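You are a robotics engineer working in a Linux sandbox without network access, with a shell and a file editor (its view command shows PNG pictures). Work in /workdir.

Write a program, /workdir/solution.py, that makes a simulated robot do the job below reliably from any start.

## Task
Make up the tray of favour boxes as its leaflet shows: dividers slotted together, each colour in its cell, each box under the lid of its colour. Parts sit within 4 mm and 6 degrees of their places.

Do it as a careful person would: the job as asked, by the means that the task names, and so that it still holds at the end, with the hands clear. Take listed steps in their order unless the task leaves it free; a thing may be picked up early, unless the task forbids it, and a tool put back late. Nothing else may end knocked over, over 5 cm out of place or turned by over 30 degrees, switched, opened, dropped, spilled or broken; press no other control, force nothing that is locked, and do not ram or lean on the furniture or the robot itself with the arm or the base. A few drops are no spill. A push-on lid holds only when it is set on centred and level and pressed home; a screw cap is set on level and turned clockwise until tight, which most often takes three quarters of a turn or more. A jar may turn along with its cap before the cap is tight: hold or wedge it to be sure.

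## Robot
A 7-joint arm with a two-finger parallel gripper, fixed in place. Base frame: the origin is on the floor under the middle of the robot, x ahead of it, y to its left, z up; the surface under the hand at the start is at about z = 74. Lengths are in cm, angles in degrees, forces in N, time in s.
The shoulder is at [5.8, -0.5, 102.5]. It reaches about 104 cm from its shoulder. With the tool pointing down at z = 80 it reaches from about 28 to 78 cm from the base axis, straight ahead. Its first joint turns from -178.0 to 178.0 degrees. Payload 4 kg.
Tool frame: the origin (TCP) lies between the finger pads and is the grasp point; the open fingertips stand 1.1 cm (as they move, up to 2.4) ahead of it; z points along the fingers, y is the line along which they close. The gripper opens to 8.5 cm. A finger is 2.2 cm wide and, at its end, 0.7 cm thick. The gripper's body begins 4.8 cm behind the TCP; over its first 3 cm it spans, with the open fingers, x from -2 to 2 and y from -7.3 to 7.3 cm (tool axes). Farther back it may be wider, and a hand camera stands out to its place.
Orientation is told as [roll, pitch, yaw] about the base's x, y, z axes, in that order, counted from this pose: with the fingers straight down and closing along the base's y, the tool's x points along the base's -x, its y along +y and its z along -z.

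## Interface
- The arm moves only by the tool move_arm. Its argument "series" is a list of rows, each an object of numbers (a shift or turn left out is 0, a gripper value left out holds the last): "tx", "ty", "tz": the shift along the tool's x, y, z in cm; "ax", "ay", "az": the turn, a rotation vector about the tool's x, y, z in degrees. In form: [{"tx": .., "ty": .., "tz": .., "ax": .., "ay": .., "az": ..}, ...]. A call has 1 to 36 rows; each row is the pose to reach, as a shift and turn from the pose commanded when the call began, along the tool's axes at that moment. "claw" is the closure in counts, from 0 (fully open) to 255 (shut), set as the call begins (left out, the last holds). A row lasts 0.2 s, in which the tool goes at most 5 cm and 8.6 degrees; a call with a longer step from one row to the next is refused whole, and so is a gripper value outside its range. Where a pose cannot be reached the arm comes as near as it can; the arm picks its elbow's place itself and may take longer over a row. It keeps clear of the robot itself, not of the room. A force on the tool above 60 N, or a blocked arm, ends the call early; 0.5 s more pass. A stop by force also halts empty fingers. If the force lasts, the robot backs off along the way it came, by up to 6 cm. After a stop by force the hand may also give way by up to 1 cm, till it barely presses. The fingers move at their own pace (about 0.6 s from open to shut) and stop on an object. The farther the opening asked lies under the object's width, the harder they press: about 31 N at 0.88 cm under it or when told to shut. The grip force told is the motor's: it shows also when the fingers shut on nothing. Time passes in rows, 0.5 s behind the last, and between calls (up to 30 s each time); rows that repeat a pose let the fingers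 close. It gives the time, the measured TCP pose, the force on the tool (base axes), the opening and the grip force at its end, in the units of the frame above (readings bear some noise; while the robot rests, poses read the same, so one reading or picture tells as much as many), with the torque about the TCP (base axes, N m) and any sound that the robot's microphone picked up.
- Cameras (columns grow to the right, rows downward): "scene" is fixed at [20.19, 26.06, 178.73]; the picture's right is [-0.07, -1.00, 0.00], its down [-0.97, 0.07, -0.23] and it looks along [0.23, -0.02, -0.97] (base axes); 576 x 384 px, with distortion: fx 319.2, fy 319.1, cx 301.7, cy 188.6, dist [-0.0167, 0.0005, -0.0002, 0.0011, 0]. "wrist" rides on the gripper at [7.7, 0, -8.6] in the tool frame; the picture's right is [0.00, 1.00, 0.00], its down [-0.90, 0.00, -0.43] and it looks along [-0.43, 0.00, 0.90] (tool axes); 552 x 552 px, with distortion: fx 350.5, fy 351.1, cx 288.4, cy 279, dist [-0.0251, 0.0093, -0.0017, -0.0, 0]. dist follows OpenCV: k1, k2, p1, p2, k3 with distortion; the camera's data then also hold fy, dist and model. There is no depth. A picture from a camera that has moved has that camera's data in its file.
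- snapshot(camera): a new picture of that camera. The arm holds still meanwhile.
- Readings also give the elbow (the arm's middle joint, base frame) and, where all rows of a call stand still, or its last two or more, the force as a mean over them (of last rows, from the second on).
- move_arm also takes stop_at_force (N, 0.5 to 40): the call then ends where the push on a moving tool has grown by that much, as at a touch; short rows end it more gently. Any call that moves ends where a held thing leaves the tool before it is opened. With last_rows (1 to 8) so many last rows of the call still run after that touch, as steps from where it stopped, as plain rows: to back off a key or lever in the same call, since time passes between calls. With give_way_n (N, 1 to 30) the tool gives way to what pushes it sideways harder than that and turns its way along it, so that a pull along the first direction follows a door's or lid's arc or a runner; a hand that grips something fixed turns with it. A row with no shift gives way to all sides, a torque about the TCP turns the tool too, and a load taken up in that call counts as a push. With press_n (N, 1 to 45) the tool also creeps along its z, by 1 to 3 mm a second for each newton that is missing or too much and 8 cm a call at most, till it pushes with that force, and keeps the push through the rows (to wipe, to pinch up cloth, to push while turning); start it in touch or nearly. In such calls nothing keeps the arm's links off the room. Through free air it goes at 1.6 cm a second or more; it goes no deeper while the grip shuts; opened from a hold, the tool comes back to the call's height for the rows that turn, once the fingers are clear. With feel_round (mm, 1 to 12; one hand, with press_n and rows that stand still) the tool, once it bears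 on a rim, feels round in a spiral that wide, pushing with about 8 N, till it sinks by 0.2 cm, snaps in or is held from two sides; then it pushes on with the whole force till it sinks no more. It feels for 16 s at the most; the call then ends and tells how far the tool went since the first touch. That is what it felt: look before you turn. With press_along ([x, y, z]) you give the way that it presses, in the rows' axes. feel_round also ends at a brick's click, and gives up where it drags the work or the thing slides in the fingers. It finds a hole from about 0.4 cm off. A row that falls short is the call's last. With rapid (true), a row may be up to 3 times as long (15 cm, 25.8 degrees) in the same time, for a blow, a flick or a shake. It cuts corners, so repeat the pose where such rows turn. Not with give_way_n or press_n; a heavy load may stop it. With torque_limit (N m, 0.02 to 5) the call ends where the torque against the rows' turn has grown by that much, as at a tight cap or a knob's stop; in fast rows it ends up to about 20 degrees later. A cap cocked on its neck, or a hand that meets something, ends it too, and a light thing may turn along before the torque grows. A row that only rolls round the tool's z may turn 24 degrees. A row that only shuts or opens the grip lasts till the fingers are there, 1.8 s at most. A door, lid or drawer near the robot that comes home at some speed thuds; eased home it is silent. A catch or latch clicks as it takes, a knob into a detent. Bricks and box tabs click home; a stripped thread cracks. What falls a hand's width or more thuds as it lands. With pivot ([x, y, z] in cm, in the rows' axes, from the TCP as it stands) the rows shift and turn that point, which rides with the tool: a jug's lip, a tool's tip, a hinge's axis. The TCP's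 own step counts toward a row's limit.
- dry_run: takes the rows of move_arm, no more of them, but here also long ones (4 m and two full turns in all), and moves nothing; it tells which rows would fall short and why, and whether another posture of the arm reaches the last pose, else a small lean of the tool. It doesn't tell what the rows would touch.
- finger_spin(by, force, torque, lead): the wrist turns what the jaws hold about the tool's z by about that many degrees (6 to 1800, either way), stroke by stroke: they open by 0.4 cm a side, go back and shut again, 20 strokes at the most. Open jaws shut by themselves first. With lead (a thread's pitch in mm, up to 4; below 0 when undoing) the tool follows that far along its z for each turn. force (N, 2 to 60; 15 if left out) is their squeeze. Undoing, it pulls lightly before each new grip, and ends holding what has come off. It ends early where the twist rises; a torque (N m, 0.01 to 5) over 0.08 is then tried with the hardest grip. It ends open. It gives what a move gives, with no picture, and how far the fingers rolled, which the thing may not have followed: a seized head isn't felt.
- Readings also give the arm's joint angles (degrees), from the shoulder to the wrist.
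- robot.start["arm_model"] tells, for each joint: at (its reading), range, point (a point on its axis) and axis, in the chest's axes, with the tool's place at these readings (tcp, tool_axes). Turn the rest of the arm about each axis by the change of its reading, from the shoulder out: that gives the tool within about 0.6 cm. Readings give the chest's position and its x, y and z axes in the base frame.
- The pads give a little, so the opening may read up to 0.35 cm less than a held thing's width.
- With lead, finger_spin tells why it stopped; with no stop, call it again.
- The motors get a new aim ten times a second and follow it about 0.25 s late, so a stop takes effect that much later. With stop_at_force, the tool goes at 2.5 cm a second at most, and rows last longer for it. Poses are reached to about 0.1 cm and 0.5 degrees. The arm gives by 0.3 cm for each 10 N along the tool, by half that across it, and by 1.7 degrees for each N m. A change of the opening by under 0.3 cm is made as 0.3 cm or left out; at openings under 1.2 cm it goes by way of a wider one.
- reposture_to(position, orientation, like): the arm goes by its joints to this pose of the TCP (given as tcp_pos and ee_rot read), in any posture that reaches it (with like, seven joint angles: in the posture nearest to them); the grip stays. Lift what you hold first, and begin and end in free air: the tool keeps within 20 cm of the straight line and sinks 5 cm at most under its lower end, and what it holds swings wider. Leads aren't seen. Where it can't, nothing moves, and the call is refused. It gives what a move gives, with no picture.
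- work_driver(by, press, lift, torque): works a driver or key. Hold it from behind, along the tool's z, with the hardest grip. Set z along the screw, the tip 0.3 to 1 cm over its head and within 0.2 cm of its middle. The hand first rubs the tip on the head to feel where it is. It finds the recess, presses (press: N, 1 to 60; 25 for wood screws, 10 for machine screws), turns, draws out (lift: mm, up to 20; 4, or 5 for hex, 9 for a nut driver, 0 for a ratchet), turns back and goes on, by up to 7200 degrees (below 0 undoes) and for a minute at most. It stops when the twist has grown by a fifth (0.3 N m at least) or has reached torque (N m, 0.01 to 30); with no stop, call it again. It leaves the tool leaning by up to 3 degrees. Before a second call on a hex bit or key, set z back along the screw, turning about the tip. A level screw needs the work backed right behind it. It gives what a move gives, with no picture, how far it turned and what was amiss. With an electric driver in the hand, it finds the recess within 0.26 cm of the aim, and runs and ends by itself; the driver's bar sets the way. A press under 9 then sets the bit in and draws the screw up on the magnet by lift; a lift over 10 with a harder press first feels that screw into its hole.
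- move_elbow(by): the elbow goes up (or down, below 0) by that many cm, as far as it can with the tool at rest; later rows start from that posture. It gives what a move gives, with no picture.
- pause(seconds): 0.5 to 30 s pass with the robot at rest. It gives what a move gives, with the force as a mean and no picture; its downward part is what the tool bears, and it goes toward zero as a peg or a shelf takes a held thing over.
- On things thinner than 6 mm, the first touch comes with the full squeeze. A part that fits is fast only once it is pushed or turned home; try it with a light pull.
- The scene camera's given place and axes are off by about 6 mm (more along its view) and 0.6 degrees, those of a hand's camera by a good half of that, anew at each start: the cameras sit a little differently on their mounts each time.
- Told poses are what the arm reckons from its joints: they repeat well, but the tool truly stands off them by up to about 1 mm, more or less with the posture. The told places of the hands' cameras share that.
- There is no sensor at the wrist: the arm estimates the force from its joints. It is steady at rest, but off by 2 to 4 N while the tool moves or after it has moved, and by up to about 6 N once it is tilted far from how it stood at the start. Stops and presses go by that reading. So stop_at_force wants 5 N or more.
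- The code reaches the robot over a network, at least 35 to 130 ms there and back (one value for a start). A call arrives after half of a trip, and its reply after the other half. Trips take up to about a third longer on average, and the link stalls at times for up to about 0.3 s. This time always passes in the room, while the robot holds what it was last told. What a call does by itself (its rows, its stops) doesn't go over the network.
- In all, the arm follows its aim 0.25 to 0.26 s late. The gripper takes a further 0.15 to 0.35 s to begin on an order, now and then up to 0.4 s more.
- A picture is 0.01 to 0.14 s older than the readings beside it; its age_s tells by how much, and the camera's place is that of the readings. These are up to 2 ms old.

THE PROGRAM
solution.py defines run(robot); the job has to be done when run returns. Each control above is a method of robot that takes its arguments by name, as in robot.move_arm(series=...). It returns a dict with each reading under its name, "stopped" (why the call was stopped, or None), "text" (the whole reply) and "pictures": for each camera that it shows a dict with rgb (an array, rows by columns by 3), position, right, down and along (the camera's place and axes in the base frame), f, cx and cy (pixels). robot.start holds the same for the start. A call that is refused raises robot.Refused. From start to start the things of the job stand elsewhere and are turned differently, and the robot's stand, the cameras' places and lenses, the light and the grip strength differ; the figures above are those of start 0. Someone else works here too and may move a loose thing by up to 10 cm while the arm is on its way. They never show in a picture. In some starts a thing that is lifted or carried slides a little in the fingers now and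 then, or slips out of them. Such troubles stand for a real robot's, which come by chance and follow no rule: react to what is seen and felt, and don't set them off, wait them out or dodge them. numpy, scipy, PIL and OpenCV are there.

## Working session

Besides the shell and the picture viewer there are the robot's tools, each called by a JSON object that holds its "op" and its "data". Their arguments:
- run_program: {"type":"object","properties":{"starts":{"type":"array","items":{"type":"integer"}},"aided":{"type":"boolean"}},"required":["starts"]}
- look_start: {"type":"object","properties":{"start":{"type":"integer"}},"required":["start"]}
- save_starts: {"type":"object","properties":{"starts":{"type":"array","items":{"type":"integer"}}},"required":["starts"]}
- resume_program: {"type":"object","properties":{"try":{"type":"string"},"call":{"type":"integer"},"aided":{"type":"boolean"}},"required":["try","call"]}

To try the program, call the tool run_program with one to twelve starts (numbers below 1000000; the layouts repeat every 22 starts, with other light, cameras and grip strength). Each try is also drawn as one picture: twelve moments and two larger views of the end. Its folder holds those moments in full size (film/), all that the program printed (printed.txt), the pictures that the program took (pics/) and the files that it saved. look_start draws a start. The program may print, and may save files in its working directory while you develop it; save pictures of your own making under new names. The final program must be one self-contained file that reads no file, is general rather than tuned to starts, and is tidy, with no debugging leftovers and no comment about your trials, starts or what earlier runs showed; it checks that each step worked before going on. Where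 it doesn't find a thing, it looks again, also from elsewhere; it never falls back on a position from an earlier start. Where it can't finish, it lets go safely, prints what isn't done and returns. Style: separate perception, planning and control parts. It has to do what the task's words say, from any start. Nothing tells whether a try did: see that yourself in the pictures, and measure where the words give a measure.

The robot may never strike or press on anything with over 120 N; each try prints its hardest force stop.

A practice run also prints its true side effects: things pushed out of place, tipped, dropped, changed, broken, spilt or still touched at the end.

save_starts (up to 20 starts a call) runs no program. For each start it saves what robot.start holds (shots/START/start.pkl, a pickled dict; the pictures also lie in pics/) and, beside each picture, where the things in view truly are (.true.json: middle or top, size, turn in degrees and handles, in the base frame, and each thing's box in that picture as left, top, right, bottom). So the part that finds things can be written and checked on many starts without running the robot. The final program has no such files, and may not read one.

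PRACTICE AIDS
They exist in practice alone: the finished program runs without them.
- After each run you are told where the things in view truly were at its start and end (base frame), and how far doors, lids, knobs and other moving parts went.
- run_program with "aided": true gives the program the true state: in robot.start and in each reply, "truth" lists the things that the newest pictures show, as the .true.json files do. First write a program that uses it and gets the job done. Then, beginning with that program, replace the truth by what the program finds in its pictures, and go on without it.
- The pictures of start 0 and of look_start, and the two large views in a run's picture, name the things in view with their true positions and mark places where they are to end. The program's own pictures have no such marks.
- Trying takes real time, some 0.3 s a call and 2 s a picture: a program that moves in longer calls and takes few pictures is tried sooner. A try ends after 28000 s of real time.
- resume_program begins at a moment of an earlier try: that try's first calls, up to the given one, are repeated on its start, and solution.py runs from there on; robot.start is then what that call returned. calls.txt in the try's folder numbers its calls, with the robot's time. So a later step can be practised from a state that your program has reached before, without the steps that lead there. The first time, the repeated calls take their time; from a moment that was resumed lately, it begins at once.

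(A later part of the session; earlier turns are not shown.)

{"op": "run_program", "data": {"starts": [1,2,3,4,5,6,7,8,9,10,11], "aided": true}}

```text
start 1: the program ran to its end; ended at 41 s after 25 calls; force stops 0; side effects: none; picture: runs/007_start1/film.png
truly, at the start (base frame, cm): brown favour tray middle [57.5, 14.5, 75.2], turned -90.0 degrees; long slotted divider middle [74.6, 18.7, 76.1], turned -88.0 degrees; short slotted divider middle [67.0, 18.5, 76.1], turned -88.0 degrees; short slotted divider middle [70.8, 18.6, 76.1], turned -88.0 degrees; red favour box middle [50.0, 50.5, 76.0], turned 147.0 degrees; red favour box lid middle [45.9, 24.7, 74.8], turned 36.0 degrees; yellow favour box middle [65.3, 30.3, 76.0], turned -175.0 degrees; yellow favour box lid middle [50.3, -5.8, 74.8], turned -28.0 degrees; green favour box middle [71.5, 42.5, 76.0], turned 99.0 degrees; green favour box lid middle [62.6, -15.0, 74.8], turned 127.0 degrees; pink favour box middle [48.5, 37.2, 76.0], turned 64.0 degrees; pink favour box lid middle [59.9, 0.0, 74.8], turned -123.0 degrees; blue favour box middle [44.0, 11.3, 76.0], turned -143.0 degrees; blue favour box lid middle [70.9, 4.9, 74.8], turned -120.0 degrees; white favour box middle [58.5, 42.9, 76.0], turned -124.0 degrees; white favour box lid middle [71.5, -22.5, 74.8], turned -59.0 degrees
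truly, at the end (base frame, cm): brown favour tray middle [57.5, 14.5, 75.2], turned -90.0 degrees; long slotted divider middle [74.6, 18.7, 76.1], turned -88.0 degrees; short slotted divider middle [67.0, 18.5, 76.1], turned -88.0 degrees; short slotted divider middle [70.8, 18.6, 76.1], turned -88.0 degrees; red favour box middle [50.0, 50.5, 76.0], turned 147.0 degrees; red favour box lid middle [45.9, 24.7, 74.8], turned 36.0 degrees; yellow favour box middle [65.3, 30.3, 76.0], turned -175.0 degrees; yellow favour box lid middle [50.3, -5.8, 74.8], turned -28.0 degrees; green favour box middle [71.5, 42.5, 76.0], turned 99.0 degrees; green favour box lid middle [62.6, -15.0, 74.8], turned 127.0 degrees; pink favour box middle [48.5, 37.2, 76.0], turned 64.0 degrees; pink favour box lid middle [59.9, 0.0, 74.8], turned -123.0 degrees; blue favour box middle [44.0, 11.3, 76.0], turned -143.0 degrees; blue favour box lid middle [70.9, 4.9, 74.8], turned -120.0 degrees; white favour box middle [58.5, 42.9, 76.0], turned -124.0 degrees; white favour box lid middle [71.5, -22.5, 74.8], turned -59.0 degrees
[-0.02 -0.01  0.06] 0.17 None [32.0, 12.1, -11.8, 86.7, 2.5, 81.4, 136.0]
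[0.03 0.1  0.  ] 0.32 None [70.2, 26.5, 0.6, 65.6, -0.2, 88.1, 0.5]
[ 0.07 -0.05 -0.03] 0.3 None [41.3, 26.1, 11.6, 66.6, -5.3, 87.6, 4.2]
[ 0.02 -0.05  0.04] 0.17 None [13.6, 26.8, 24.3, 66.8, -10.8, 88.4, 8.5]
[ 0.   -0.04  0.01] 0.12 None [-9.6, 41.4, 28.9, 43.9, -21.0, 84.2, 9.4]
[-0.06 -0.01  0.02] 0.2 None [15.3, 40.7, 22.9, 44.0, -16.6, 83.5, 7.3]
[-0.06  0.03 -0.06] 0.22 None [40.2, 40.3, 16.7, 44.2, -12.1, 82.5, 5.4]
[-0.06  0.05 -0.02] 0.14 None [65.0, 40.2, 10.8, 43.7, -7.8, 82.4, 3.4]
[ 0.04 -0.06 -0.04] 0.08 None [28.0, 32.4, 25.4, 57.9, -13.3, 92.2, 9.2]
[ 0.03 -0.02 -0.02] 0.27 None [44.1, 44.6, 54.3, 79.9, -36.5, 73.8, -107.2]
[0.01 0.05 0.02] 0.26 None [29.4, 46.7, 29.2, 79.9, -24.1, 59.6, -25.1]
[ 0.04 -0.06  0.03] 0.31 None [20.0, 36.4, 7.5, 78.9, -4.7, 64.8, 48.8]
[-0.01  0.   -0.07] 0.26 None [9.4, 41.0, -14.3, 88.9, 12.3, 51.5, 122.5]

start 2: the program ran to its end; ended at 44 s after 25 calls; force stops 0; side effects: none; picture: runs/007_start2/film.png
truly, at the start (base frame, cm): brown favour tray middle [47.9, 19.9, 75.2], turned 38.0 degrees; long slotted divider middle [66.4, 32.5, 76.1], turned -39.0 degrees; short slotted divider middle [61.6, 26.5, 76.1], turned -39.0 degrees; short slotted divider middle [64.0, 29.5, 76.1], turned -39.0 degrees; red favour box middle [35.1, 40.5, 76.0], turned -39.0 degrees; red favour box lid middle [56.2, 9.6, 74.8], turned 81.0 degrees; yellow favour box middle [25.4, 41.4, 76.0], turned -17.0 degrees; yellow favour box lid middle [84.5, 9.9, 74.8], turned -47.0 degrees; green favour box middle [72.5, 16.8, 76.0], turned -129.0 degrees; green favour box lid middle [73.6, -17.1, 74.8], turned -147.0 degrees; pink favour box middle [51.0, 51.2, 76.0], turned 130.0 degrees; pink favour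 box lid middle [64.2, 0.0, 74.8], turned 119.0 degrees; blue favour box middle [29.0, 24.9, 76.0], turned -27.0 degrees; blue favour box lid middle [68.8, 9.1, 74.8], turned -123.0 degrees; white favour box middle [44.6, 38.5, 76.0], turned 57.0 degrees; white favour box lid middle [73.8, -4.9, 74.8], turned -166.0 degrees
truly, at the end (base frame, cm): brown favour tray middle [47.9, 19.9, 75.2], turned 38.0 degrees; long slotted divider middle [66.4, 32.5, 76.1], turned -39.0 degrees; short slotted divider middle [61.6, 26.5, 76.1], turned -39.0 degrees; short slotted divider middle [64.0, 29.5, 76.1], turned -39.0 degrees; red favour box middle [35.1, 40.5, 76.0], turned -39.0 degrees; red favour box lid middle [56.2, 9.6, 74.8], turned 81.0 degrees; yellow favour box middle [25.4, 41.4, 76.0], turned -17.0 degrees; yellow favour box lid middle [84.5, 9.9, 74.8], turned -47.0 degrees; green favour box middle [72.5, 16.8, 76.0], turned -129.0 degrees; green favour box lid middle [73.6, -17.1, 74.8], turned -147.0 degrees; pink favour box middle [51.0, 51.2, 76.0], turned 130.0 degrees; pink favour box lid middle [64.2, 0.0, 74.8], turned 119.0 degrees; blue favour box middle [29.0, 24.9, 76.0], turned -27.0 degrees; blue favour box lid middle [68.8, 9.1, 74.8], turned -123.0 degrees; white favour box middle [44.6, 38.5, 76.0], turned 57.0 degrees; white favour box lid middle [73.8, -4.9, 74.8], turned -166.0 degrees
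[-0.02  0.01  0.05] 0.1 None [-26.9, 25.5, -53.5, 77.8, 20.3, 86.4, 155.0]
[ 0.01 -0.02 -0.03] 0.3 None [57.4, 27.8, -22.0, 65.7, 10.0, 88.0, -7.6]
[-0.01 -0.07  0.01] 0.3 None [29.0, 26.8, -10.0, 65.7, 4.3, 88.0, -3.2]
[ 0.02 -0.04 -0.03] 0.17 None [1.1, 26.3, 2.5, 66.0, -1.2, 87.8, 1.3]
[ 0.02  0.1  -0.01] 0.16 None [-16.9, 40.4, 8.6, 43.3, -6.2, 82.7, 2.8]
[ 0.09  0.05 -0.11] 0.2 None [7.7, 40.6, 2.2, 43.0, -1.7, 82.5, 0.6]
[ 0.08 -0.06  0.01] 0.24 None [32.4, 40.6, -4.0, 43.0, 3.1, 82.4, -1.4]
[-0.03 -0.05  0.02] 0.39 None [57.4, 40.8, -10.0, 43.0, 7.8, 82.6, -3.2]
[-0.01  0.06  0.01] 0.17 None [25.1, 21.1, -0.5, 74.0, 0.3, 85.0, 0.0]
[ 0.04  0.02 -0.01] 0.2 None [44.2, 29.5, 28.5, 94.7, -15.8, 59.8, -120.6]
[ 0.06  0.02 -0.02] 0.1 None [24.6, 37.0, 3.0, 95.2, -2.6, 47.9, -40.0]
[ 0.07  0.06 -0.05] 0.28 None [11.2, 30.1, -21.6, 93.4, 12.8, 59.0, 33.6]
[0.03 0.09 0.02] 0.14 None [1.1, 40.3, -41.8, 102.9, 34.3, 50.0, 101.4]

start 3: the program ran to its end; ended at 42 s after 25 calls; force stops 0; side effects: none; picture: runs/007_start3/film.png
truly, at the start (base frame, cm): brown favour tray middle [38.5, 31.6, 75.2], turned 40.0 degrees; long slotted divider middle [52.3, 47.8, 76.1], turned -51.0 degrees; short slotted divider middle [46.4, 43.0, 76.1], turned -51.0 degrees; short slotted divider middle [49.4, 45.4, 76.1], turned -51.0 degrees; red favour box middle [18.5, 44.8, 76.0], turned 138.0 degrees; red favour box lid middle [44.6, 14.3, 74.8], turned 72.0 degrees; yellow favour box middle [22.4, 34.2, 76.0], turned -110.0 degrees; yellow favour box lid middle [63.2, 3.9, 74.8], turned 121.0 degrees; green favour box middle [35.0, 55.6, 76.0], turned 77.0 degrees; green favour box lid middle [54.6, 12.3, 74.8], turned -42.0 degrees; pink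 favour box middle [30.0, 64.4, 76.0], turned 158.0 degrees; pink favour box lid middle [73.0, 30.9, 74.8], turned -158.0 degrees; blue favour box middle [9.9, 52.7, 76.0], turned 177.0 degrees; blue favour box lid middle [49.6, 24.8, 74.8], turned -32.0 degrees; white favour box middle [31.4, 46.2, 76.0], turned -76.0 degrees; white favour box lid middle [59.5, 19.3, 74.8], turned 69.0 degrees
truly, at the end (base frame, cm): brown favour tray middle [38.5, 31.6, 75.2], turned 40.0 degrees; long slotted divider middle [52.3, 47.8, 76.1], turned -51.0 degrees; short slotted divider middle [46.4, 43.0, 76.1], turned -51.0 degrees; short slotted divider middle [49.4, 45.4, 76.1], turned -51.0 degrees; red favour box lid middle [44.6, 14.3, 74.8], turned 72.0 degrees; yellow favour box middle [22.4, 34.2, 76.0], turned -110.0 degrees; yellow favour box lid middle [63.2, 3.9, 74.8], turned 121.0 degrees; green favour box middle [35.0, 55.6, 76.0], turned 77.0 degrees; green favour box lid middle [54.6, 12.3, 74.8], turned -42.0 degrees; pink favour box middle [30.0, 64.4, 76.0], turned 158.0 degrees; pink favour box lid middle [73.0, 30.9, 74.8], turned -158.0 degrees; blue favour box middle [9.9, 52.7, 76.0], turned 177.0 degrees; blue favour box lid middle [49.6, 24.8, 74.8], turned -32.0 degrees; white favour box middle [31.4, 46.2, 76.0], turned -76.0 degrees; white favour box lid middle [59.5, 19.3, 74.8], turned 69.0 degrees; divider rack middle [49.4, 45.4, 74.7], turned -51.0 degrees
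[-0.03  0.01  0.02] 0.0 None [65.5, 19.2, -0.9, 76.7, 0.3, 84.1, 113.7]
[0.01 0.02 0.02] 0.36 None [81.8, 26.8, 21.0, 66.3, -9.3, 88.7, 7.6]
[ 0.03 -0.03  0.05] 0.33 None [52.6, 27.7, 31.9, 66.7, -14.5, 89.4, 11.5]
[-0.06 -0.01 -0.02] 0.41 None [23.5, 29.6, 43.4, 67.0, -20.0, 90.9, 15.9]
[-0.07  0.03  0.04] 0.1 None [-4.4, 43.3, 44.5, 44.4, -32.6, 86.7, 14.1]
[-0.05  0.04  0.05] 0.12 None [21.2, 42.6, 39.9, 44.3, -29.1, 85.9, 12.7]
[-0.06  0.03 -0.03] 0.48 None [47.2, 42.0, 35.9, 44.5, -25.7, 84.7, 11.0]
[-0.06  0.01  0.03] 0.27 None [71.7, 41.5, 29.6, 43.7, -21.4, 84.5, 9.6]
[-0.01 -0.03  0.  ] 0.23 None [68.9, 21.3, 38.0, 77.4, -13.2, 85.6, 12.5]
[-0.03  0.   -0.01] 0.1 None [84.0, 39.4, 65.9, 97.7, -38.4, 69.0, -99.0]
[ 0.01 -0.06  0.03] 0.14 None [64.7, 39.5, 36.6, 98.5, -29.0, 51.8, -16.8]
[-0.01 -0.02  0.11] 0.38 None [54.4, 26.6, 15.0, 96.9, -7.9, 57.2, 52.6]
[-0.   -0.04 -0.03] 0.14 None [41.1, 32.2, -8.3, 106.0, 6.7, 42.2, 126.3]

start 4: the program ran to its end; ended at 46 s after 27 calls; force stops 0; side effects: none; picture: runs/007_start4/film.png
truly, at the start (base frame, cm): brown favour tray middle [49.9, 25.4, 75.2], turned -135.0 degrees; long slotted divider middle [68.4, 43.3, 76.1], turned -47.0 degrees; short slotted divider middle [62.8, 38.1, 76.1], turned -47.0 degrees; short slotted divider middle [65.6, 40.7, 76.1], turned -47.0 degrees; red favour box middle [28.0, 39.6, 76.0], turned 47.0 degrees; red favour box lid middle [74.5, 10.8, 74.8], turned -119.0 degrees; yellow favour box middle [32.4, 31.6, 76.0], turned -55.0 degrees; yellow favour box lid middle [89.8, 16.9, 74.8], turned -126.0 degrees; green favour box middle [36.4, 57.7, 76.0], turned 33.0 degrees; green favour box lid middle [69.3, -4.8, 74.8], turned 26.0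 degrees; pink favour box middle [53.0, 48.9, 76.0], turned -146.0 degrees; pink favour box lid middle [63.9, 20.3, 74.8], turned 136.0 degrees; blue favour box middle [49.4, 39.6, 76.0], turned 157.0 degrees; blue favour box lid middle [59.2, 10.7, 74.8], turned 75.0 degrees; white favour box middle [43.0, 51.9, 76.0], turned 44.0 degrees; white favour box lid middle [87.9, 2.6, 74.8], turned -64.0 degrees
truly, at the end (base frame, cm): brown favour tray middle [49.9, 25.4, 75.2], turned -135.0 degrees; long slotted divider middle [68.4, 43.3, 76.1], turned -47.0 degrees; short slotted divider middle [62.8, 38.1, 76.1], turned -47.0 degrees; short slotted divider middle [65.6, 40.7, 76.1], turned -47.0 degrees; red favour box middle [28.0, 39.6, 76.0], turned 47.0 degrees; red favour box lid middle [74.5, 10.8, 74.8], turned -119.0 degrees; yellow favour box middle [32.4, 31.6, 76.0], turned -55.0 degrees; yellow favour box lid middle [89.8, 16.9, 74.8], turned -126.0 degrees; green favour box middle [36.4, 57.7, 76.0], turned 33.0 degrees; green favour box lid middle [69.3, -4.8, 74.8], turned 26.0 degrees; pink favour box middle [53.0, 48.9, 76.0], turned -146.0 degrees; pink favour box lid middle [63.9, 20.3, 74.8], turned 136.0 degrees; blue favour box middle [49.4, 39.6, 76.0], turned 157.0 degrees; blue favour box lid middle [59.2, 10.7, 74.8], turned 75.0 degrees; white favour box middle [43.0, 51.9, 76.0], turned 44.0 degrees; white favour box lid middle [87.9, 2.6, 74.8], turned -64.0 degrees
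[0.   0.03 0.  ] 0.1 None [7.5, 13.7, 41.9, 87.6, -9.2, 82.2, -145.2]
[-0.02 -0.02 -0.06] 0.14 None [59.9, 27.4, -17.7, 65.7, 7.9, 88.0, -5.9]
[ 0.08 -0.01  0.02] 0.22 None [31.4, 26.5, -5.7, 65.7, 2.3, 87.8, -1.7]
[ 0.03 -0.03  0.02] 0.32 None [3.4, 26.1, 6.6, 66.3, -3.2, 87.7, 2.7]
[ 0.02  0.01 -0.06] 0.39 None [-15.8, 40.7, 12.1, 43.0, -9.0, 83.3, 4.3]
[-0.04  0.05  0.05] 0.39 None [10.0, 40.1, 7.8, 43.7, -5.3, 82.3, 2.3]
[-0.03  0.02  0.04] 0.12 None [34.1, 40.4, 0.8, 43.1, -0.7, 82.5, 0.3]
[ 0.   -0.   -0.06] 0.35 None [59.0, 40.8, -5.6, 42.8, 4.4, 82.8, -1.8]
[ 0.01 -0.04  0.03] 0.29 None [32.0, 27.0, 4.0, 64.7, -2.0, 88.1, 1.7]
[ 0.01 -0.06 -0.01] 0.15 None [50.0, 35.6, 33.6, 85.9, -21.0, 64.9, -117.3]
[0.1  0.03 0.01] 0.21 None [32.4, 41.7, 8.1, 85.6, -6.5, 53.3, -37.4]
[0.08 0.   0.07] 0.3 None [19.8, 34.3, -16.4, 84.6, 10.1, 62.4, 37.0]
[-0.01 -0.01  0.03] 0.11 None [9.6, 43.1, -37.4, 94.3, 31.1, 53.3, 106.6]

start 5: the program ran to its end; ended at 42 s after 25 calls; force stops 0; side effects: none; picture: runs/007_start5/film.png
truly, at the start (base frame, cm): brown favour tray middle [50.3, 15.1, 75.2], turned -84.0 degrees; long slotted divider middle [67.0, 29.3, 76.1], turned -58.0 degrees; short slotted divider middle [60.5, 25.3, 76.1], turned -58.0 degrees; short slotted divider middle [63.8, 27.3, 76.1], turned -58.0 degrees; red favour box middle [57.4, 41.1, 76.0], turned 71.0 degrees; red favour box lid middle [63.0, -3.8, 74.8], turned 14.0 degrees; yellow favour box middle [26.7, 41.5, 76.0], turned -153.0 degrees; yellow favour box lid middle [88.2, 8.3, 74.8], turned 105.0 degrees; green favour box middle [36.3, 50.8, 76.0], turned -113.0 degrees; green favour box lid middle [77.2, 17.5, 74.8], turned -100.0 degrees; pink favour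 box middle [52.6, 48.4, 76.0], turned 93.0 degrees; pink favour box lid middle [66.4, 7.9, 74.8], turned -153.0 degrees; blue favour box middle [33.1, 31.6, 76.0], turned 79.0 degrees; blue favour box lid middle [80.0, 0.9, 74.8], turned 35.0 degrees; white favour box middle [44.5, 33.5, 76.0], turned 74.0 degrees; white favour box lid middle [74.5, -7.6, 74.8], turned 123.0 degrees
truly, at the end (base frame, cm): brown favour tray middle [50.3, 15.1, 75.2], turned -84.0 degrees; long slotted divider middle [67.0, 29.3, 76.1], turned -58.0 degrees; short slotted divider middle [60.5, 25.3, 76.1], turned -58.0 degrees; short slotted divider middle [63.8, 27.3, 76.1], turned -58.0 degrees; red favour box middle [57.4, 41.1, 76.0], turned 71.0 degrees; red favour box lid middle [63.0, -3.8, 74.8], turned 14.0 degrees; yellow favour box middle [26.7, 41.5, 76.0], turned -153.0 degrees; yellow favour box lid middle [88.2, 8.3, 74.8], turned 105.0 degrees; green favour box middle [36.3, 50.8, 76.0], turned -113.0 degrees; green favour box lid middle [77.2, 17.5, 74.8], turned -100.0 degrees; pink favour box middle [52.6, 48.4, 76.0], turned 93.0 degrees; pink favour box lid middle [66.4, 7.9, 74.8], turned -153.0 degrees; blue favour box middle [33.1, 31.6, 76.0], turned 79.0 degrees; blue favour box lid middle [80.0, 0.9, 74.8], turned 35.0 degrees; white favour box middle [44.5, 33.5, 76.0], turned 74.0 degrees; white favour box lid middle [74.5, -7.6, 74.8], turned 123.0 degrees
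[-0.03  0.    0.  ] 0.0 None [-27.3, 32.5, -54.3, 68.7, 25.8, 90.8, 158.2]
[-0.01 -0.03 -0.01] 0.33 None [58.6, 27.9, -20.2, 65.3, 9.3, 88.6, -7.0]
[ 0.02 -0.05 -0.08] 0.25 None [30.0, 26.6, -8.4, 66.1, 3.6, 87.5, -2.4]
[-0.03  0.02 -0.01] 0.3 None [2.1, 26.3, 4.2, 66.0, -2.1, 88.1, 1.6]
[-0.01 -0.06  0.01] 0.22 None [-16.5, 40.2, 9.9, 43.6, -7.3, 82.4, 3.6]
[-0.01  0.04 -0.08] 0.47 None [8.3, 40.7, 3.5, 42.6, -2.4, 83.2, 1.0]
[-0.03  0.08 -0.07] 0.33 None [33.0, 40.6, -2.9, 43.0, 2.4, 82.5, -0.9]
[-0.08  0.01 -0.11] 0.36 None [58.2, 40.9, -7.3, 42.8, 5.2, 82.8, -2.3]
[-0.04 -0.01  0.  ] 0.25 None [21.6, 21.5, 4.8, 73.4, -2.0, 85.3, 1.7]
[ 0.02 -0.03 -0.08] 0.21 None [40.7, 30.9, 33.8, 94.1, -19.2, 61.0, -117.2]
[ 0.04  0.   -0.06] 0.36 None [20.8, 37.4, 7.5, 94.6, -6.4, 48.4, -36.5]
[-0.01  0.    0.05] 0.29 None [7.7, 29.7, -16.6, 92.8, 9.8, 58.9, 36.6]
[-0.05 -0.01 -0.05] 0.16 None [-2.9, 39.3, -37.4, 102.3, 30.7, 49.0, 104.8]

start 6: the program ran to its end; ended at 40 s after 25 calls; force stops 0; side effects: none; picture: runs/007_start6/film.png
truly, at the start (base frame, cm): brown favour tray middle [50.6, 30.8, 75.2], turned -44.0 degrees; long slotted divider middle [65.7, 42.5, 76.1], turned -51.0 degrees; short slotted divider middle [59.8, 37.8, 76.1], turned -51.0 degrees; short slotted divider middle [62.8, 40.1, 76.1], turned -51.0 degrees; red favour box middle [46.8, 63.5, 76.0], turned 129.0 degrees; red favour box lid middle [61.1, 15.4, 74.8], turned -135.0 degrees; yellow favour box middle [36.8, 40.4, 76.0], turned -45.0 degrees; yellow favour box lid middle [79.7, 15.0, 74.8], turned 162.0 degrees; green favour box middle [37.3, 29.1, 76.0], turned -3.0 degrees; green favour box lid middle [67.8, 7.0, 74.8], turned -143.0 degrees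; pink favour box middle [35.2, 52.4, 76.0], turned -146.0 degrees; pink favour box lid middle [42.7, 21.2, 74.8], turned -67.0 degrees; blue favour box middle [26.4, 40.3, 76.0], turned -15.0 degrees; blue favour box lid middle [67.9, 29.0, 74.8], turned 46.0 degrees; white favour box middle [52.5, 45.2, 76.0], turned -84.0 degrees; white favour box lid middle [47.8, 13.1, 74.8], turned -75.0 degrees
truly, at the end (base frame, cm): brown favour tray middle [50.6, 30.8, 75.2], turned -44.0 degrees; long slotted divider middle [65.7, 42.5, 76.1], turned -51.0 degrees; short slotted divider middle [59.8, 37.8, 76.1], turned -51.0 degrees; short slotted divider middle [62.8, 40.1, 76.1], turned -51.0 degrees; red favour box middle [46.8, 63.5, 76.0], turned 129.0 degrees; red favour box lid middle [61.1, 15.4, 74.8], turned -135.0 degrees; yellow favour box middle [36.8, 40.4, 76.0], turned -45.0 degrees; yellow favour box lid middle [79.7, 15.0, 74.8], turned 162.0 degrees; green favour box middle [37.3, 29.1, 76.0], turned -3.0 degrees; green favour box lid middle [67.8, 7.0, 74.8], turned -143.0 degrees; pink favour box middle [35.2, 52.4, 76.0], turned -146.0 degrees; pink favour box lid middle [42.7, 21.2, 74.8], turned -67.0 degrees; blue favour box middle [26.4, 40.3, 76.0], turned -15.0 degrees; blue favour box lid middle [67.9, 29.0, 74.8], turned 46.0 degrees; white favour box middle [52.5, 45.2, 76.0], turned -84.0 degrees; white favour box lid middle [47.8, 13.1, 74.8], turned -75.0 degrees
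[ 0.   -0.03  0.  ] 0.14 None [78.4, 14.1, -3.2, 83.9, 0.8, 82.0, 98.4]
[ 0.05  0.03 -0.01] 0.14 None [80.2, 26.6, 18.2, 66.4, -8.1, 88.3, 6.5]
[0.06 0.   0.03] 0.37 None [52.6, 27.8, 31.9, 66.6, -14.5, 89.5, 11.4]
[ 0.   -0.05  0.03] 0.1 None [23.7, 29.3, 43.5, 67.3, -19.8, 90.5, 15.7]
[ 0.01 -0.03  0.02] 0.0 None [-4.7, 43.4, 44.1, 44.2, -32.5, 86.7, 14.0]
[-0.06 -0.01  0.05] 0.32 None [21.4, 42.5, 40.0, 44.6, -28.8, 85.5, 12.6]
[-0.01  0.02  0.05] 0.22 None [46.7, 42.1, 35.4, 44.0, -25.7, 85.2, 11.3]
[-0.02 -0.06  0.03] 0.35 None [71.8, 41.1, 29.2, 44.4, -20.9, 83.8, 9.3]
[-0.04 -0.03  0.01] 0.25 None [51.6, 34.7, 36.7, 56.4, -20.0, 94.2, 12.8]
[-0.03 -0.04  0.01] 0.07 None [66.1, 49.2, 64.0, 78.5, -43.9, 78.7, -102.5]
[ 0.02 -0.08 -0.02] 0.2 None [52.9, 49.9, 39.8, 78.5, -33.2, 63.7, -18.9]
[ 0.04 -0.03  0.05] 0.43 None [46.1, 37.9, 20.7, 77.8, -13.7, 66.5, 55.4]
[ 0.02  0.01 -0.02] 0.16 None [34.4, 40.9, -4.1, 87.4, 3.6, 51.9, 129.9]

start 7: the program ran to its end; ended at 40 s after 25 calls; force stops 0; side effects: none; picture: runs/007_start7/film.png
truly, at the start (base frame, cm): brown favour tray middle [37.9, 46.5, 75.2], turned 121.0 degrees; long slotted divider middle [61.9, 41.0, 76.1], turned -47.0 degrees; short slotted divider middle [56.3, 35.8, 76.1], turned -47.0 degrees; short slotted divider middle [59.1, 38.4, 76.1], turned -47.0 degrees; red favour box middle [48.3, 31.5, 76.0], turned 112.0 degrees; red favour box lid middle [55.0, 8.5, 74.8], turned 67.0 degrees; yellow favour box middle [38.4, 27.8, 76.0], turned 54.0 degrees; yellow favour box lid middle [76.2, 23.7, 74.8], turned -59.0 degrees; green favour box middle [30.5, 60.0, 76.0], turned 18.0 degrees; green favour box lid middle [49.6, 20.7, 74.8], turned 163.0 degrees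; pink favour box middle [46.5, 55.3, 76.0], turned -119.0 degrees; pink favour box lid middle [72.1, 32.9, 74.8], turned 34.0 degrees; blue favour box middle [25.5, 40.3, 76.0], turned 130.0 degrees; blue favour box lid middle [73.4, 11.9, 74.8], turned 107.0 degrees; white favour box middle [21.1, 53.3, 76.0], turned -7.0 degrees; white favour box lid middle [61.5, 22.8, 74.8], turned -100.0 degrees
truly, at the end (base frame, cm): brown favour tray middle [37.9, 46.5, 75.2], turned 121.0 degrees; long slotted divider middle [61.9, 41.0, 76.1], turned -47.0 degrees; short slotted divider middle [56.3, 35.8, 76.1], turned -47.0 degrees; short slotted divider middle [59.1, 38.4, 76.1], turned -47.0 degrees; red favour box middle [48.3, 31.5, 76.0], turned 112.0 degrees; red favour box lid middle [55.0, 8.5, 74.8], turned 67.0 degrees; yellow favour box middle [38.4, 27.8, 76.0], turned 54.0 degrees; yellow favour box lid middle [76.2, 23.7, 74.8], turned -59.0 degrees; green favour box middle [30.5, 60.0, 76.0], turned 18.0 degrees; green favour box lid middle [49.6, 20.7, 74.8], turned 163.0 degrees; pink favour box middle [46.5, 55.3, 76.0], turned -119.0 degrees; pink favour box lid middle [72.1, 32.9, 74.8], turned 34.0 degrees; blue favour box middle [25.5, 40.3, 76.0], turned 130.0 degrees; blue favour box lid middle [73.4, 11.9, 74.8], turned 107.0 degrees; white favour box middle [21.1, 53.3, 76.0], turned -7.0 degrees; white favour box lid middle [61.5, 22.8, 74.8], turned -100.0 degrees
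[-0.05 -0.05  0.03] 0.14 None [72.0, 17.6, -3.3, 79.0, 1.1, 83.3, 104.9]
[-0.04 -0.02  0.  ] 0.24 None [81.3, 26.5, 19.9, 66.6, -8.8, 88.3, 7.2]
[ 0.04 -0.04 -0.01] 0.32 None [52.3, 27.6, 31.0, 66.9, -13.9, 89.1, 11.3]
[-0.04 -0.08  0.02] 0.1 None [23.4, 29.2, 42.6, 67.3, -19.2, 90.3, 15.3]
[-0.04 -0.04 -0.06] 0.31 None [-4.9, 43.3, 43.7, 44.4, -32.4, 86.6, 14.0]
[-0.01 -0.07  0.06] 0.29 None [21.3, 42.6, 40.2, 44.4, -29.2, 85.7, 12.9]
[-0.01 -0.02  0.03] 0.32 None [46.2, 41.8, 33.6, 44.1, -24.2, 84.7, 10.4]
[-0.01 -0.01 -0.05] 0.54 None [72.0, 41.3, 29.7, 44.4, -21.1, 83.9, 9.2]
[-0.04 -0.05  0.07] 0.15 None [67.7, 37.4, 29.5, 49.6, -17.5, 96.3, 10.0]
[ 0.09 -0.02  0.07] 0.15 None [82.5, 49.2, 57.3, 72.7, -40.5, 78.8, -106.9]
[ 0.03  0.02 -0.01] 0.21 None [70.2, 51.0, 34.2, 72.7, -29.0, 64.7, -23.4]
[ 0.04 -0.04  0.08] 0.44 None [63.3, 40.2, 14.7, 72.3, -10.0, 68.4, 52.1]
[ 0.01 -0.06  0.  ] 0.18 None [53.1, 43.4, -7.8, 82.5, 6.5, 54.4, 127.8]

start 8: the program ran to its end; ended at 41 s after 25 calls; force stops 0; side effects: none; picture: runs/007_start8/film.png
truly, at the start (base frame, cm): brown favour tray middle [49.0, 22.3, 75.2], turned -53.0 degrees; long slotted divider middle [63.9, 38.5, 76.1], turned -62.0 degrees; short slotted divider middle [57.2, 34.9, 76.1], turned -62.0 degrees; short slotted divider middle [60.6, 36.7, 76.1], turned -62.0 degrees; red favour box middle [37.9, 39.8, 76.0], turned -30.0 degrees; red favour box lid middle [77.4, 1.4, 74.8], turned 5.0 degrees; yellow favour box middle [29.4, 59.4, 76.0], turned 91.0 degrees; yellow favour box lid middle [43.9, 10.6, 74.8], turned 20.0 degrees; green favour box middle [34.3, 31.7, 76.0], turned -172.0 degrees; green favour box lid middle [67.7, -4.4, 74.8], turned 36.0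 degrees; pink favour box middle [42.4, 54.6, 76.0], turned 51.0 degrees; pink favour box lid middle [89.2, 22.0, 74.8], turned -179.0 degrees; blue favour box middle [24.2, 40.8, 76.0], turned 30.0 degrees; blue favour box lid middle [58.7, 10.0, 74.8], turned -173.0 degrees; white favour box middle [33.2, 51.7, 76.0], turned 43.0 degrees; white favour box lid middle [68.5, 23.4, 74.8], turned 40.0 degrees
truly, at the end (base frame, cm): brown favour tray middle [49.0, 22.3, 75.2], turned -53.0 degrees; long slotted divider middle [63.9, 38.5, 76.1], turned -62.0 degrees; short slotted divider middle [57.2, 34.9, 76.1], turned -62.0 degrees; short slotted divider middle [60.6, 36.7, 76.1], turned -62.0 degrees; red favour box middle [37.9, 39.8, 76.0], turned -30.0 degrees; red favour box lid middle [77.4, 1.4, 74.8], turned 5.0 degrees; yellow favour box middle [29.4, 59.4, 76.0], turned 91.0 degrees; yellow favour box lid middle [43.9, 10.6, 74.8], turned 20.0 degrees; green favour box middle [34.3, 31.7, 76.0], turned -172.0 degrees; green favour box lid middle [67.7, -4.4, 74.8], turned 36.0 degrees; pink favour box middle [42.4, 54.6, 76.0], turned 51.0 degrees; pink favour box lid middle [89.2, 22.0, 74.8], turned -179.0 degrees; blue favour box middle [24.2, 40.8, 76.0], turned 30.0 degrees; blue favour box lid middle [58.7, 10.0, 74.8], turned -173.0 degrees; white favour box middle [33.2, 51.7, 76.0], turned 43.0 degrees; white favour box lid middle [68.5, 23.4, 74.8], turned 40.0 degrees
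[ 0.03 -0.02  0.06] 0.1 None [-10.8, 13.8, -46.5, 88.9, 10.1, 81.5, 143.6]
[-0.06  0.01  0.  ] 0.14 None [54.2, 28.9, -28.4, 65.4, 13.2, 88.7, -9.8]
[-0.01 -0.04 -0.08] 0.14 None [25.5, 27.2, -16.4, 65.9, 7.3, 87.8, -5.5]
[-0.02 -0.08  0.01] 0.14 None [-2.3, 26.4, -3.5, 65.9, 1.5, 87.8, -0.9]
[ 0.01 -0.02 -0.03] 0.39 None [-19.1, 40.6, 3.2, 42.8, -2.7, 82.9, 1.4]
[ 0.   -0.07  0.04] 0.33 None [6.0, 40.6, -2.4, 42.9, 2.0, 82.6, -0.9]
[ 0.02 -0.01 -0.09] 0.5 None [31.1, 41.1, -8.2, 42.5, 6.4, 83.0, -2.5]
[-0.02 -0.03 -0.03] 0.41 None [56.1, 41.2, -13.8, 42.9, 10.5, 82.8, -4.5]
[ 0.04 -0.07  0.06] 0.18 None [22.8, 24.3, -7.2, 69.3, 2.9, 86.6, -2.2]
[ 0.04 -0.02 -0.03] 0.25 None [41.4, 31.3, 22.0, 90.2, -12.8, 61.2, -123.8]
[ 0.09  0.02 -0.01] 0.31 None [23.7, 39.2, -2.0, 90.6, 1.9, 50.2, -44.3]
[ 0.   -0.05  0.04] 0.32 None [10.3, 33.1, -27.0, 89.4, 16.7, 61.2, 30.9]
[ 0.02 -0.09 -0.05] 0.29 None [1.1, 44.6, -47.1, 98.6, 39.2, 54.8, 98.7]

start 9: the program ran to its end; ended at 46 s after 25 calls; force stops 0; side effects: none; picture: runs/007_start9/film.png
truly, at the start (base frame, cm): brown favour tray middle [48.9, 8.6, 75.2], turned 140.0 degrees; long slotted divider middle [64.4, 33.3, 76.1], turned -31.0 degrees; short slotted divider middle [60.5, 26.8, 76.1], turned -31.0 degrees; short slotted divider middle [62.4, 30.1, 76.1], turned -31.0 degrees; red favour box middle [39.1, 35.1, 76.0], turned 150.0 degrees; red favour box lid middle [84.5, 16.5, 74.8], turned 40.0 degrees; yellow favour box middle [48.9, 27.6, 76.0], turned -21.0 degrees; yellow favour box lid middle [72.4, -12.8, 74.8], turned 142.0 degrees; green favour box middle [31.7, 31.6, 76.0], turned -115.0 degrees; green favour box lid middle [76.9, 22.4, 74.8], turned 2.0 degrees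; pink favour box middle [44.0, 46.3, 76.0], turned -37.0 degrees; pink favour box lid middle [63.3, 16.2, 74.8], turned -46.0 degrees; blue favour box middle [24.9, 38.9, 76.0], turned 84.0 degrees; blue favour box lid middle [70.6, 10.7, 74.8], turned 172.0 degrees; white favour box middle [55.2, 20.0, 76.0], turned -66.0 degrees; white favour box lid middle [73.3, 0.3, 74.8], turned -12.0 degrees
truly, at the end (base frame, cm): brown favour tray middle [48.9, 8.6, 75.2], turned 140.0 degrees; long slotted divider middle [64.4, 33.3, 76.1], turned -31.0 degrees; short slotted divider middle [60.5, 26.8, 76.1], turned -31.0 degrees; short slotted divider middle [62.4, 30.1, 76.1], turned -31.0 degrees; red favour box middle [39.1, 35.1, 76.0], turned 150.0 degrees; red favour box lid middle [84.5, 16.5, 74.8], turned 40.0 degrees; yellow favour box middle [48.9, 27.6, 76.0], turned -21.0 degrees; yellow favour box lid middle [72.4, -12.8, 74.8], turned 142.0 degrees; green favour box lid middle [76.9, 22.4, 74.8], turned 2.0 degrees; pink favour box middle [44.0, 46.3, 76.0], turned -37.0 degrees; pink favour box lid middle [63.3, 16.2, 74.8], turned -46.0 degrees; blue favour box middle [24.9, 38.9, 76.0], turned 84.0 degrees; blue favour box lid middle [70.6, 10.7, 74.8], turned 172.0 degrees; white favour box middle [55.2, 20.0, 76.0], turned -66.0 degrees; white favour box lid middle [73.3, 0.3, 74.8], turned -12.0 degrees; divider rack middle [62.4, 30.1, 74.7], turned -31.0 degrees
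[-0.01 -0.04  0.02] 0.1 None [36.7, 22.7, -9.1, 71.9, 3.5, 85.6, 134.7]
[-0.04  0.05  0.  ] 0.22 None [74.0, 26.3, 7.3, 66.0, -3.2, 88.0, 2.5]
[ 0.05 -0.03  0.02] 0.32 None [46.2, 26.6, 20.2, 66.6, -9.2, 88.3, 7.2]
[-0.01 -0.07  0.04] 0.28 None [17.6, 27.8, 32.0, 66.7, -14.5, 89.5, 11.5]
[ 0.01 -0.04  0.  ] 0.14 None [-7.2, 41.9, 35.6, 44.5, -25.9, 84.8, 11.5]
[ 0.07 -0.06  0.03] 0.28 None [17.6, 41.4, 29.5, 44.0, -21.3, 84.1, 9.5]
[ 0.04 -0.08  0.03] 0.14 None [43.1, 41.0, 25.5, 43.9, -18.7, 83.7, 8.4]
[-0.02 -0.04  0.06] 0.14 None [68.2, 40.7, 19.8, 43.5, -14.3, 83.5, 6.4]
[0.01 0.1  0.05] 0.17 None [37.8, 19.3, 38.6, 80.2, -12.0, 84.8, 11.6]
[0.03 0.04 0.04] 0.19 None [53.0, 37.9, 67.1, 100.6, -37.7, 67.7, -98.3]
[0.05 0.05 0.  ] 0.11 None [32.6, 38.0, 36.7, 101.6, -28.6, 50.1, -16.5]
[0.   0.02 0.01] 0.23 None [22.5, 25.1, 15.7, 99.7, -7.7, 56.2, 52.4]
[ 0.1  -0.03  0.05] 0.32 None [8.7, 30.7, -7.7, 108.7, 6.4, 40.9, 125.9]

start 10: the program ran to its end; ended at 42 s after 25 calls; force stops 0; side effects: none; picture: runs/007_start10/film.png
truly, at the start (base frame, cm): brown favour tray middle [39.6, 26.8, 75.2], turned 105.0 degrees; long slotted divider middle [64.6, 39.8, 76.1], turned -30.0 degrees; short slotted divider middle [60.8, 33.2, 76.1], turned -30.0 degrees; short slotted divider middle [62.7, 36.5, 76.1], turned -30.0 degrees; red favour box middle [29.8, 48.6, 76.0], turned -38.0 degrees; red favour box lid middle [48.0, 11.2, 74.8], turned 178.0 degrees; yellow favour box middle [26.2, 38.2, 76.0], turned 52.0 degrees; yellow favour box lid middle [69.2, 17.2, 74.8], turned -90.0 degrees; green favour box middle [38.2, 46.2, 76.0], turned 115.0 degrees; green favour box lid middle [59.6, 10.3, 74.8], turned -34.0 degrees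; pink favour box middle [46.3, 56.4, 76.0], turned -112.0 degrees; pink favour box lid middle [66.7, 1.0, 74.8], turned -166.0 degrees; blue favour box middle [23.1, 53.8, 76.0], turned 127.0 degrees; blue favour box lid middle [77.0, 26.0, 74.8], turned -30.0 degrees; white favour box middle [51.3, 40.4, 76.0], turned -4.0 degrees; white favour box lid middle [53.8, 4.1, 74.8], turned 156.0 degrees
truly, at the end (base frame, cm): brown favour tray middle [39.6, 26.8, 75.2], turned 105.0 degrees; long slotted divider middle [64.6, 39.8, 76.1], turned -30.0 degrees; short slotted divider middle [60.8, 33.2, 76.1], turned -30.0 degrees; short slotted divider middle [62.7, 36.5, 76.1], turned -30.0 degrees; red favour box middle [29.8, 48.6, 76.0], turned -38.0 degrees; red favour box lid middle [48.0, 11.2, 74.8], turned 178.0 degrees; yellow favour box middle [26.2, 38.2, 76.0], turned 52.0 degrees; yellow favour box lid middle [69.2, 17.2, 74.8], turned -90.0 degrees; green favour box middle [38.2, 46.2, 76.0], turned 115.0 degrees; green favour box lid middle [59.6, 10.3, 74.8], turned -34.0 degrees; pink favour box middle [46.3, 56.4, 76.0], turned -112.0 degrees; pink favour box lid middle [66.7, 1.0, 74.8], turned -166.0 degrees; blue favour box middle [23.1, 53.8, 76.0], turned 127.0 degrees; blue favour box lid middle [77.0, 26.0, 74.8], turned -30.0 degrees; white favour box middle [51.3, 40.4, 76.0], turned -4.0 degrees; white favour box lid middle [53.8, 4.1, 74.8], turned 156.0 degrees
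[-0.02 -0.02  0.03] 0.1 None [-24.7, 15.1, -52.6, 88.9, 12.1, 81.7, 151.3]
[ 0.02  0.01 -0.06] 0.33 None [52.3, 29.7, -32.8, 65.2, 15.8, 89.4, -11.8]
[ 0.    0.02 -0.09] 0.1 None [23.1, 27.8, -21.0, 65.8, 9.6, 88.0, -7.2]
[-0.05 -0.06 -0.01] 0.22 None [-6.1, 26.7, -10.0, 65.9, 4.3, 87.7, -3.2]
[-0.05 -0.05  0.01] 0.23 None [-21.1, 40.7, -2.5, 42.8, 1.7, 82.8, -0.7]
[ 0.   -0.04 -0.07] 0.25 None [4.2, 40.9, -7.6, 42.8, 5.7, 82.7, -2.5]
[ 0.01 -0.1  -0.02] 0.14 None [28.4, 41.4, -14.9, 42.6, 10.8, 83.0, -4.5]
[-0.07 -0.   -0.06] 0.2 None [53.9, 41.7, -19.8, 43.0, 14.6, 82.9, -6.1]
[ 0.02 -0.06  0.06] 0.24 None [27.6, 17.0, -15.0, 80.5, 4.4, 83.0, -3.7]
[ 0.03 -0.02  0.04] 0.35 None [45.4, 23.9, 9.6, 101.1, -4.5, 55.2, -130.7]
[ 0.02  0.05 -0.03] 0.24 None [27.5, 34.6, -12.4, 101.7, 10.2, 45.0, -51.3]
[0.02 0.   0.05] 0.22 None [10.8, 30.1, -40.8, 99.5, 22.7, 58.9, 23.8]
[-0.01 -0.03 -0.03] 0.32 None [4.3, 44.7, -58.4, 109.0, 47.2, 54.7, 88.3]

start 11: the program ran to its end; ended at 42 s after 25 calls; force stops 0; side effects: none; picture: runs/007_start11/film.png
truly, at the start (base frame, cm): brown favour tray middle [40.3, 33.6, 75.2], turned 118.0 degrees; long slotted divider middle [55.1, 48.7, 76.1], turned -56.0 degrees; short slotted divider middle [48.7, 44.4, 76.1], turned -56.0 degrees; short slotted divider middle [51.9, 46.5, 76.1], turned -56.0 degrees; red favour box middle [12.9, 57.6, 76.0], turned 165.0 degrees; red favour box lid middle [54.2, 20.7, 74.8], turned 178.0 degrees; yellow favour box middle [28.0, 28.8, 76.0], turned 49.0 degrees; yellow favour box lid middle [73.8, 24.2, 74.8], turned -24.0 degrees; green favour box middle [26.8, 52.2, 76.0], turned 156.0 degrees; green favour box lid middle [60.5, 0.8, 74.8], turned -39.0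 degrees; pink favour box middle [35.0, 67.3, 76.0], turned -176.0 degrees; pink favour box lid middle [65.2, 18.0, 74.8], turned -156.0 degrees; blue favour box middle [20.0, 36.9, 76.0], turned 63.0 degrees; blue favour box lid middle [60.1, 26.2, 74.8], turned -47.0 degrees; white favour box middle [37.5, 52.2, 76.0], turned 62.0 degrees; white favour box lid middle [66.3, 34.7, 74.8], turned -159.0 degrees
truly, at the end (base frame, cm): brown favour tray middle [40.3, 33.6, 75.2], turned 118.0 degrees; long slotted divider middle [55.1, 48.7, 76.1], turned -56.0 degrees; short slotted divider middle [48.7, 44.4, 76.1], turned -56.0 degrees; short slotted divider middle [51.9, 46.5, 76.1], turned -56.0 degrees; red favour box middle [12.9, 57.6, 76.0], turned 165.0 degrees; red favour box lid middle [54.2, 20.7, 74.8], turned 178.0 degrees; yellow favour box middle [28.0, 28.8, 76.0], turned 49.0 degrees; yellow favour box lid middle [73.8, 24.2, 74.8], turned -24.0 degrees; green favour box middle [26.8, 52.2, 76.0], turned 156.0 degrees; green favour box lid middle [60.5, 0.8, 74.8], turned -39.0 degrees; pink favour box middle [35.0, 67.3, 76.0], turned -176.0 degrees; pink favour box lid middle [65.2, 18.0, 74.8], turned -156.0 degrees; blue favour box middle [20.0, 36.9, 76.0], turned 63.0 degrees; blue favour box lid middle [60.1, 26.2, 74.8], turned -47.0 degrees; white favour box middle [37.5, 52.2, 76.0], turned 62.0 degrees; white favour box lid middle [66.3, 34.7, 74.8], turned -159.0 degrees
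[-0.04 -0.01  0.07] 0.0 None [-27.7, 32.3, -53.7, 68.6, 25.5, 90.6, 159.1]
[ 0.01 -0.02 -0.03] 0.32 None [58.7, 28.0, -20.1, 65.2, 9.2, 88.6, -6.7]
[ 0.03 -0.03 -0.07] 0.36 None [30.0, 26.6, -8.1, 65.9, 3.3, 87.7, -2.6]
[ 0.02 -0.05 -0.05] 0.41 None [2.1, 26.3, 4.2, 66.0, -2.1, 88.0, 2.1]
[ 0.06 -0.04  0.  ] 0.1 None [-16.4, 40.6, 10.1, 43.0, -7.4, 83.0, 3.4]
[ 0.02 -0.   -0.04] 0.4 None [8.4, 40.4, 3.7, 43.3, -2.3, 82.4, 1.3]
[0.01 0.03 0.  ] 0.2 None [32.8, 40.4, -2.9, 43.4, 2.1, 82.1, -0.8]
[-0.05 -0.01 -0.1 ] 0.45 None [57.9, 41.0, -8.8, 42.8, 6.9, 82.8, -3.2]
[ 0.04  0.01 -0.03] 0.25 None [42.1, 23.4, -3.5, 70.6, 1.5, 85.9, -1.3]
[-0.03  0.03 -0.02] 0.25 None [59.9, 30.9, 24.1, 91.4, -14.1, 60.8, -122.6]
[ 0.   -0.02 -0.06] 0.37 None [41.3, 38.8, -0.7, 91.6, 0.4, 49.8, -42.5]
[-0.03 -0.03 -0.02] 0.13 None [27.9, 32.6, -25.8, 90.0, 15.6, 61.0, 31.7]
[-0.05 -0.04 -0.05] 0.17 None [19.5, 42.9, -44.1, 99.7, 36.6, 52.9, 100.4]
```

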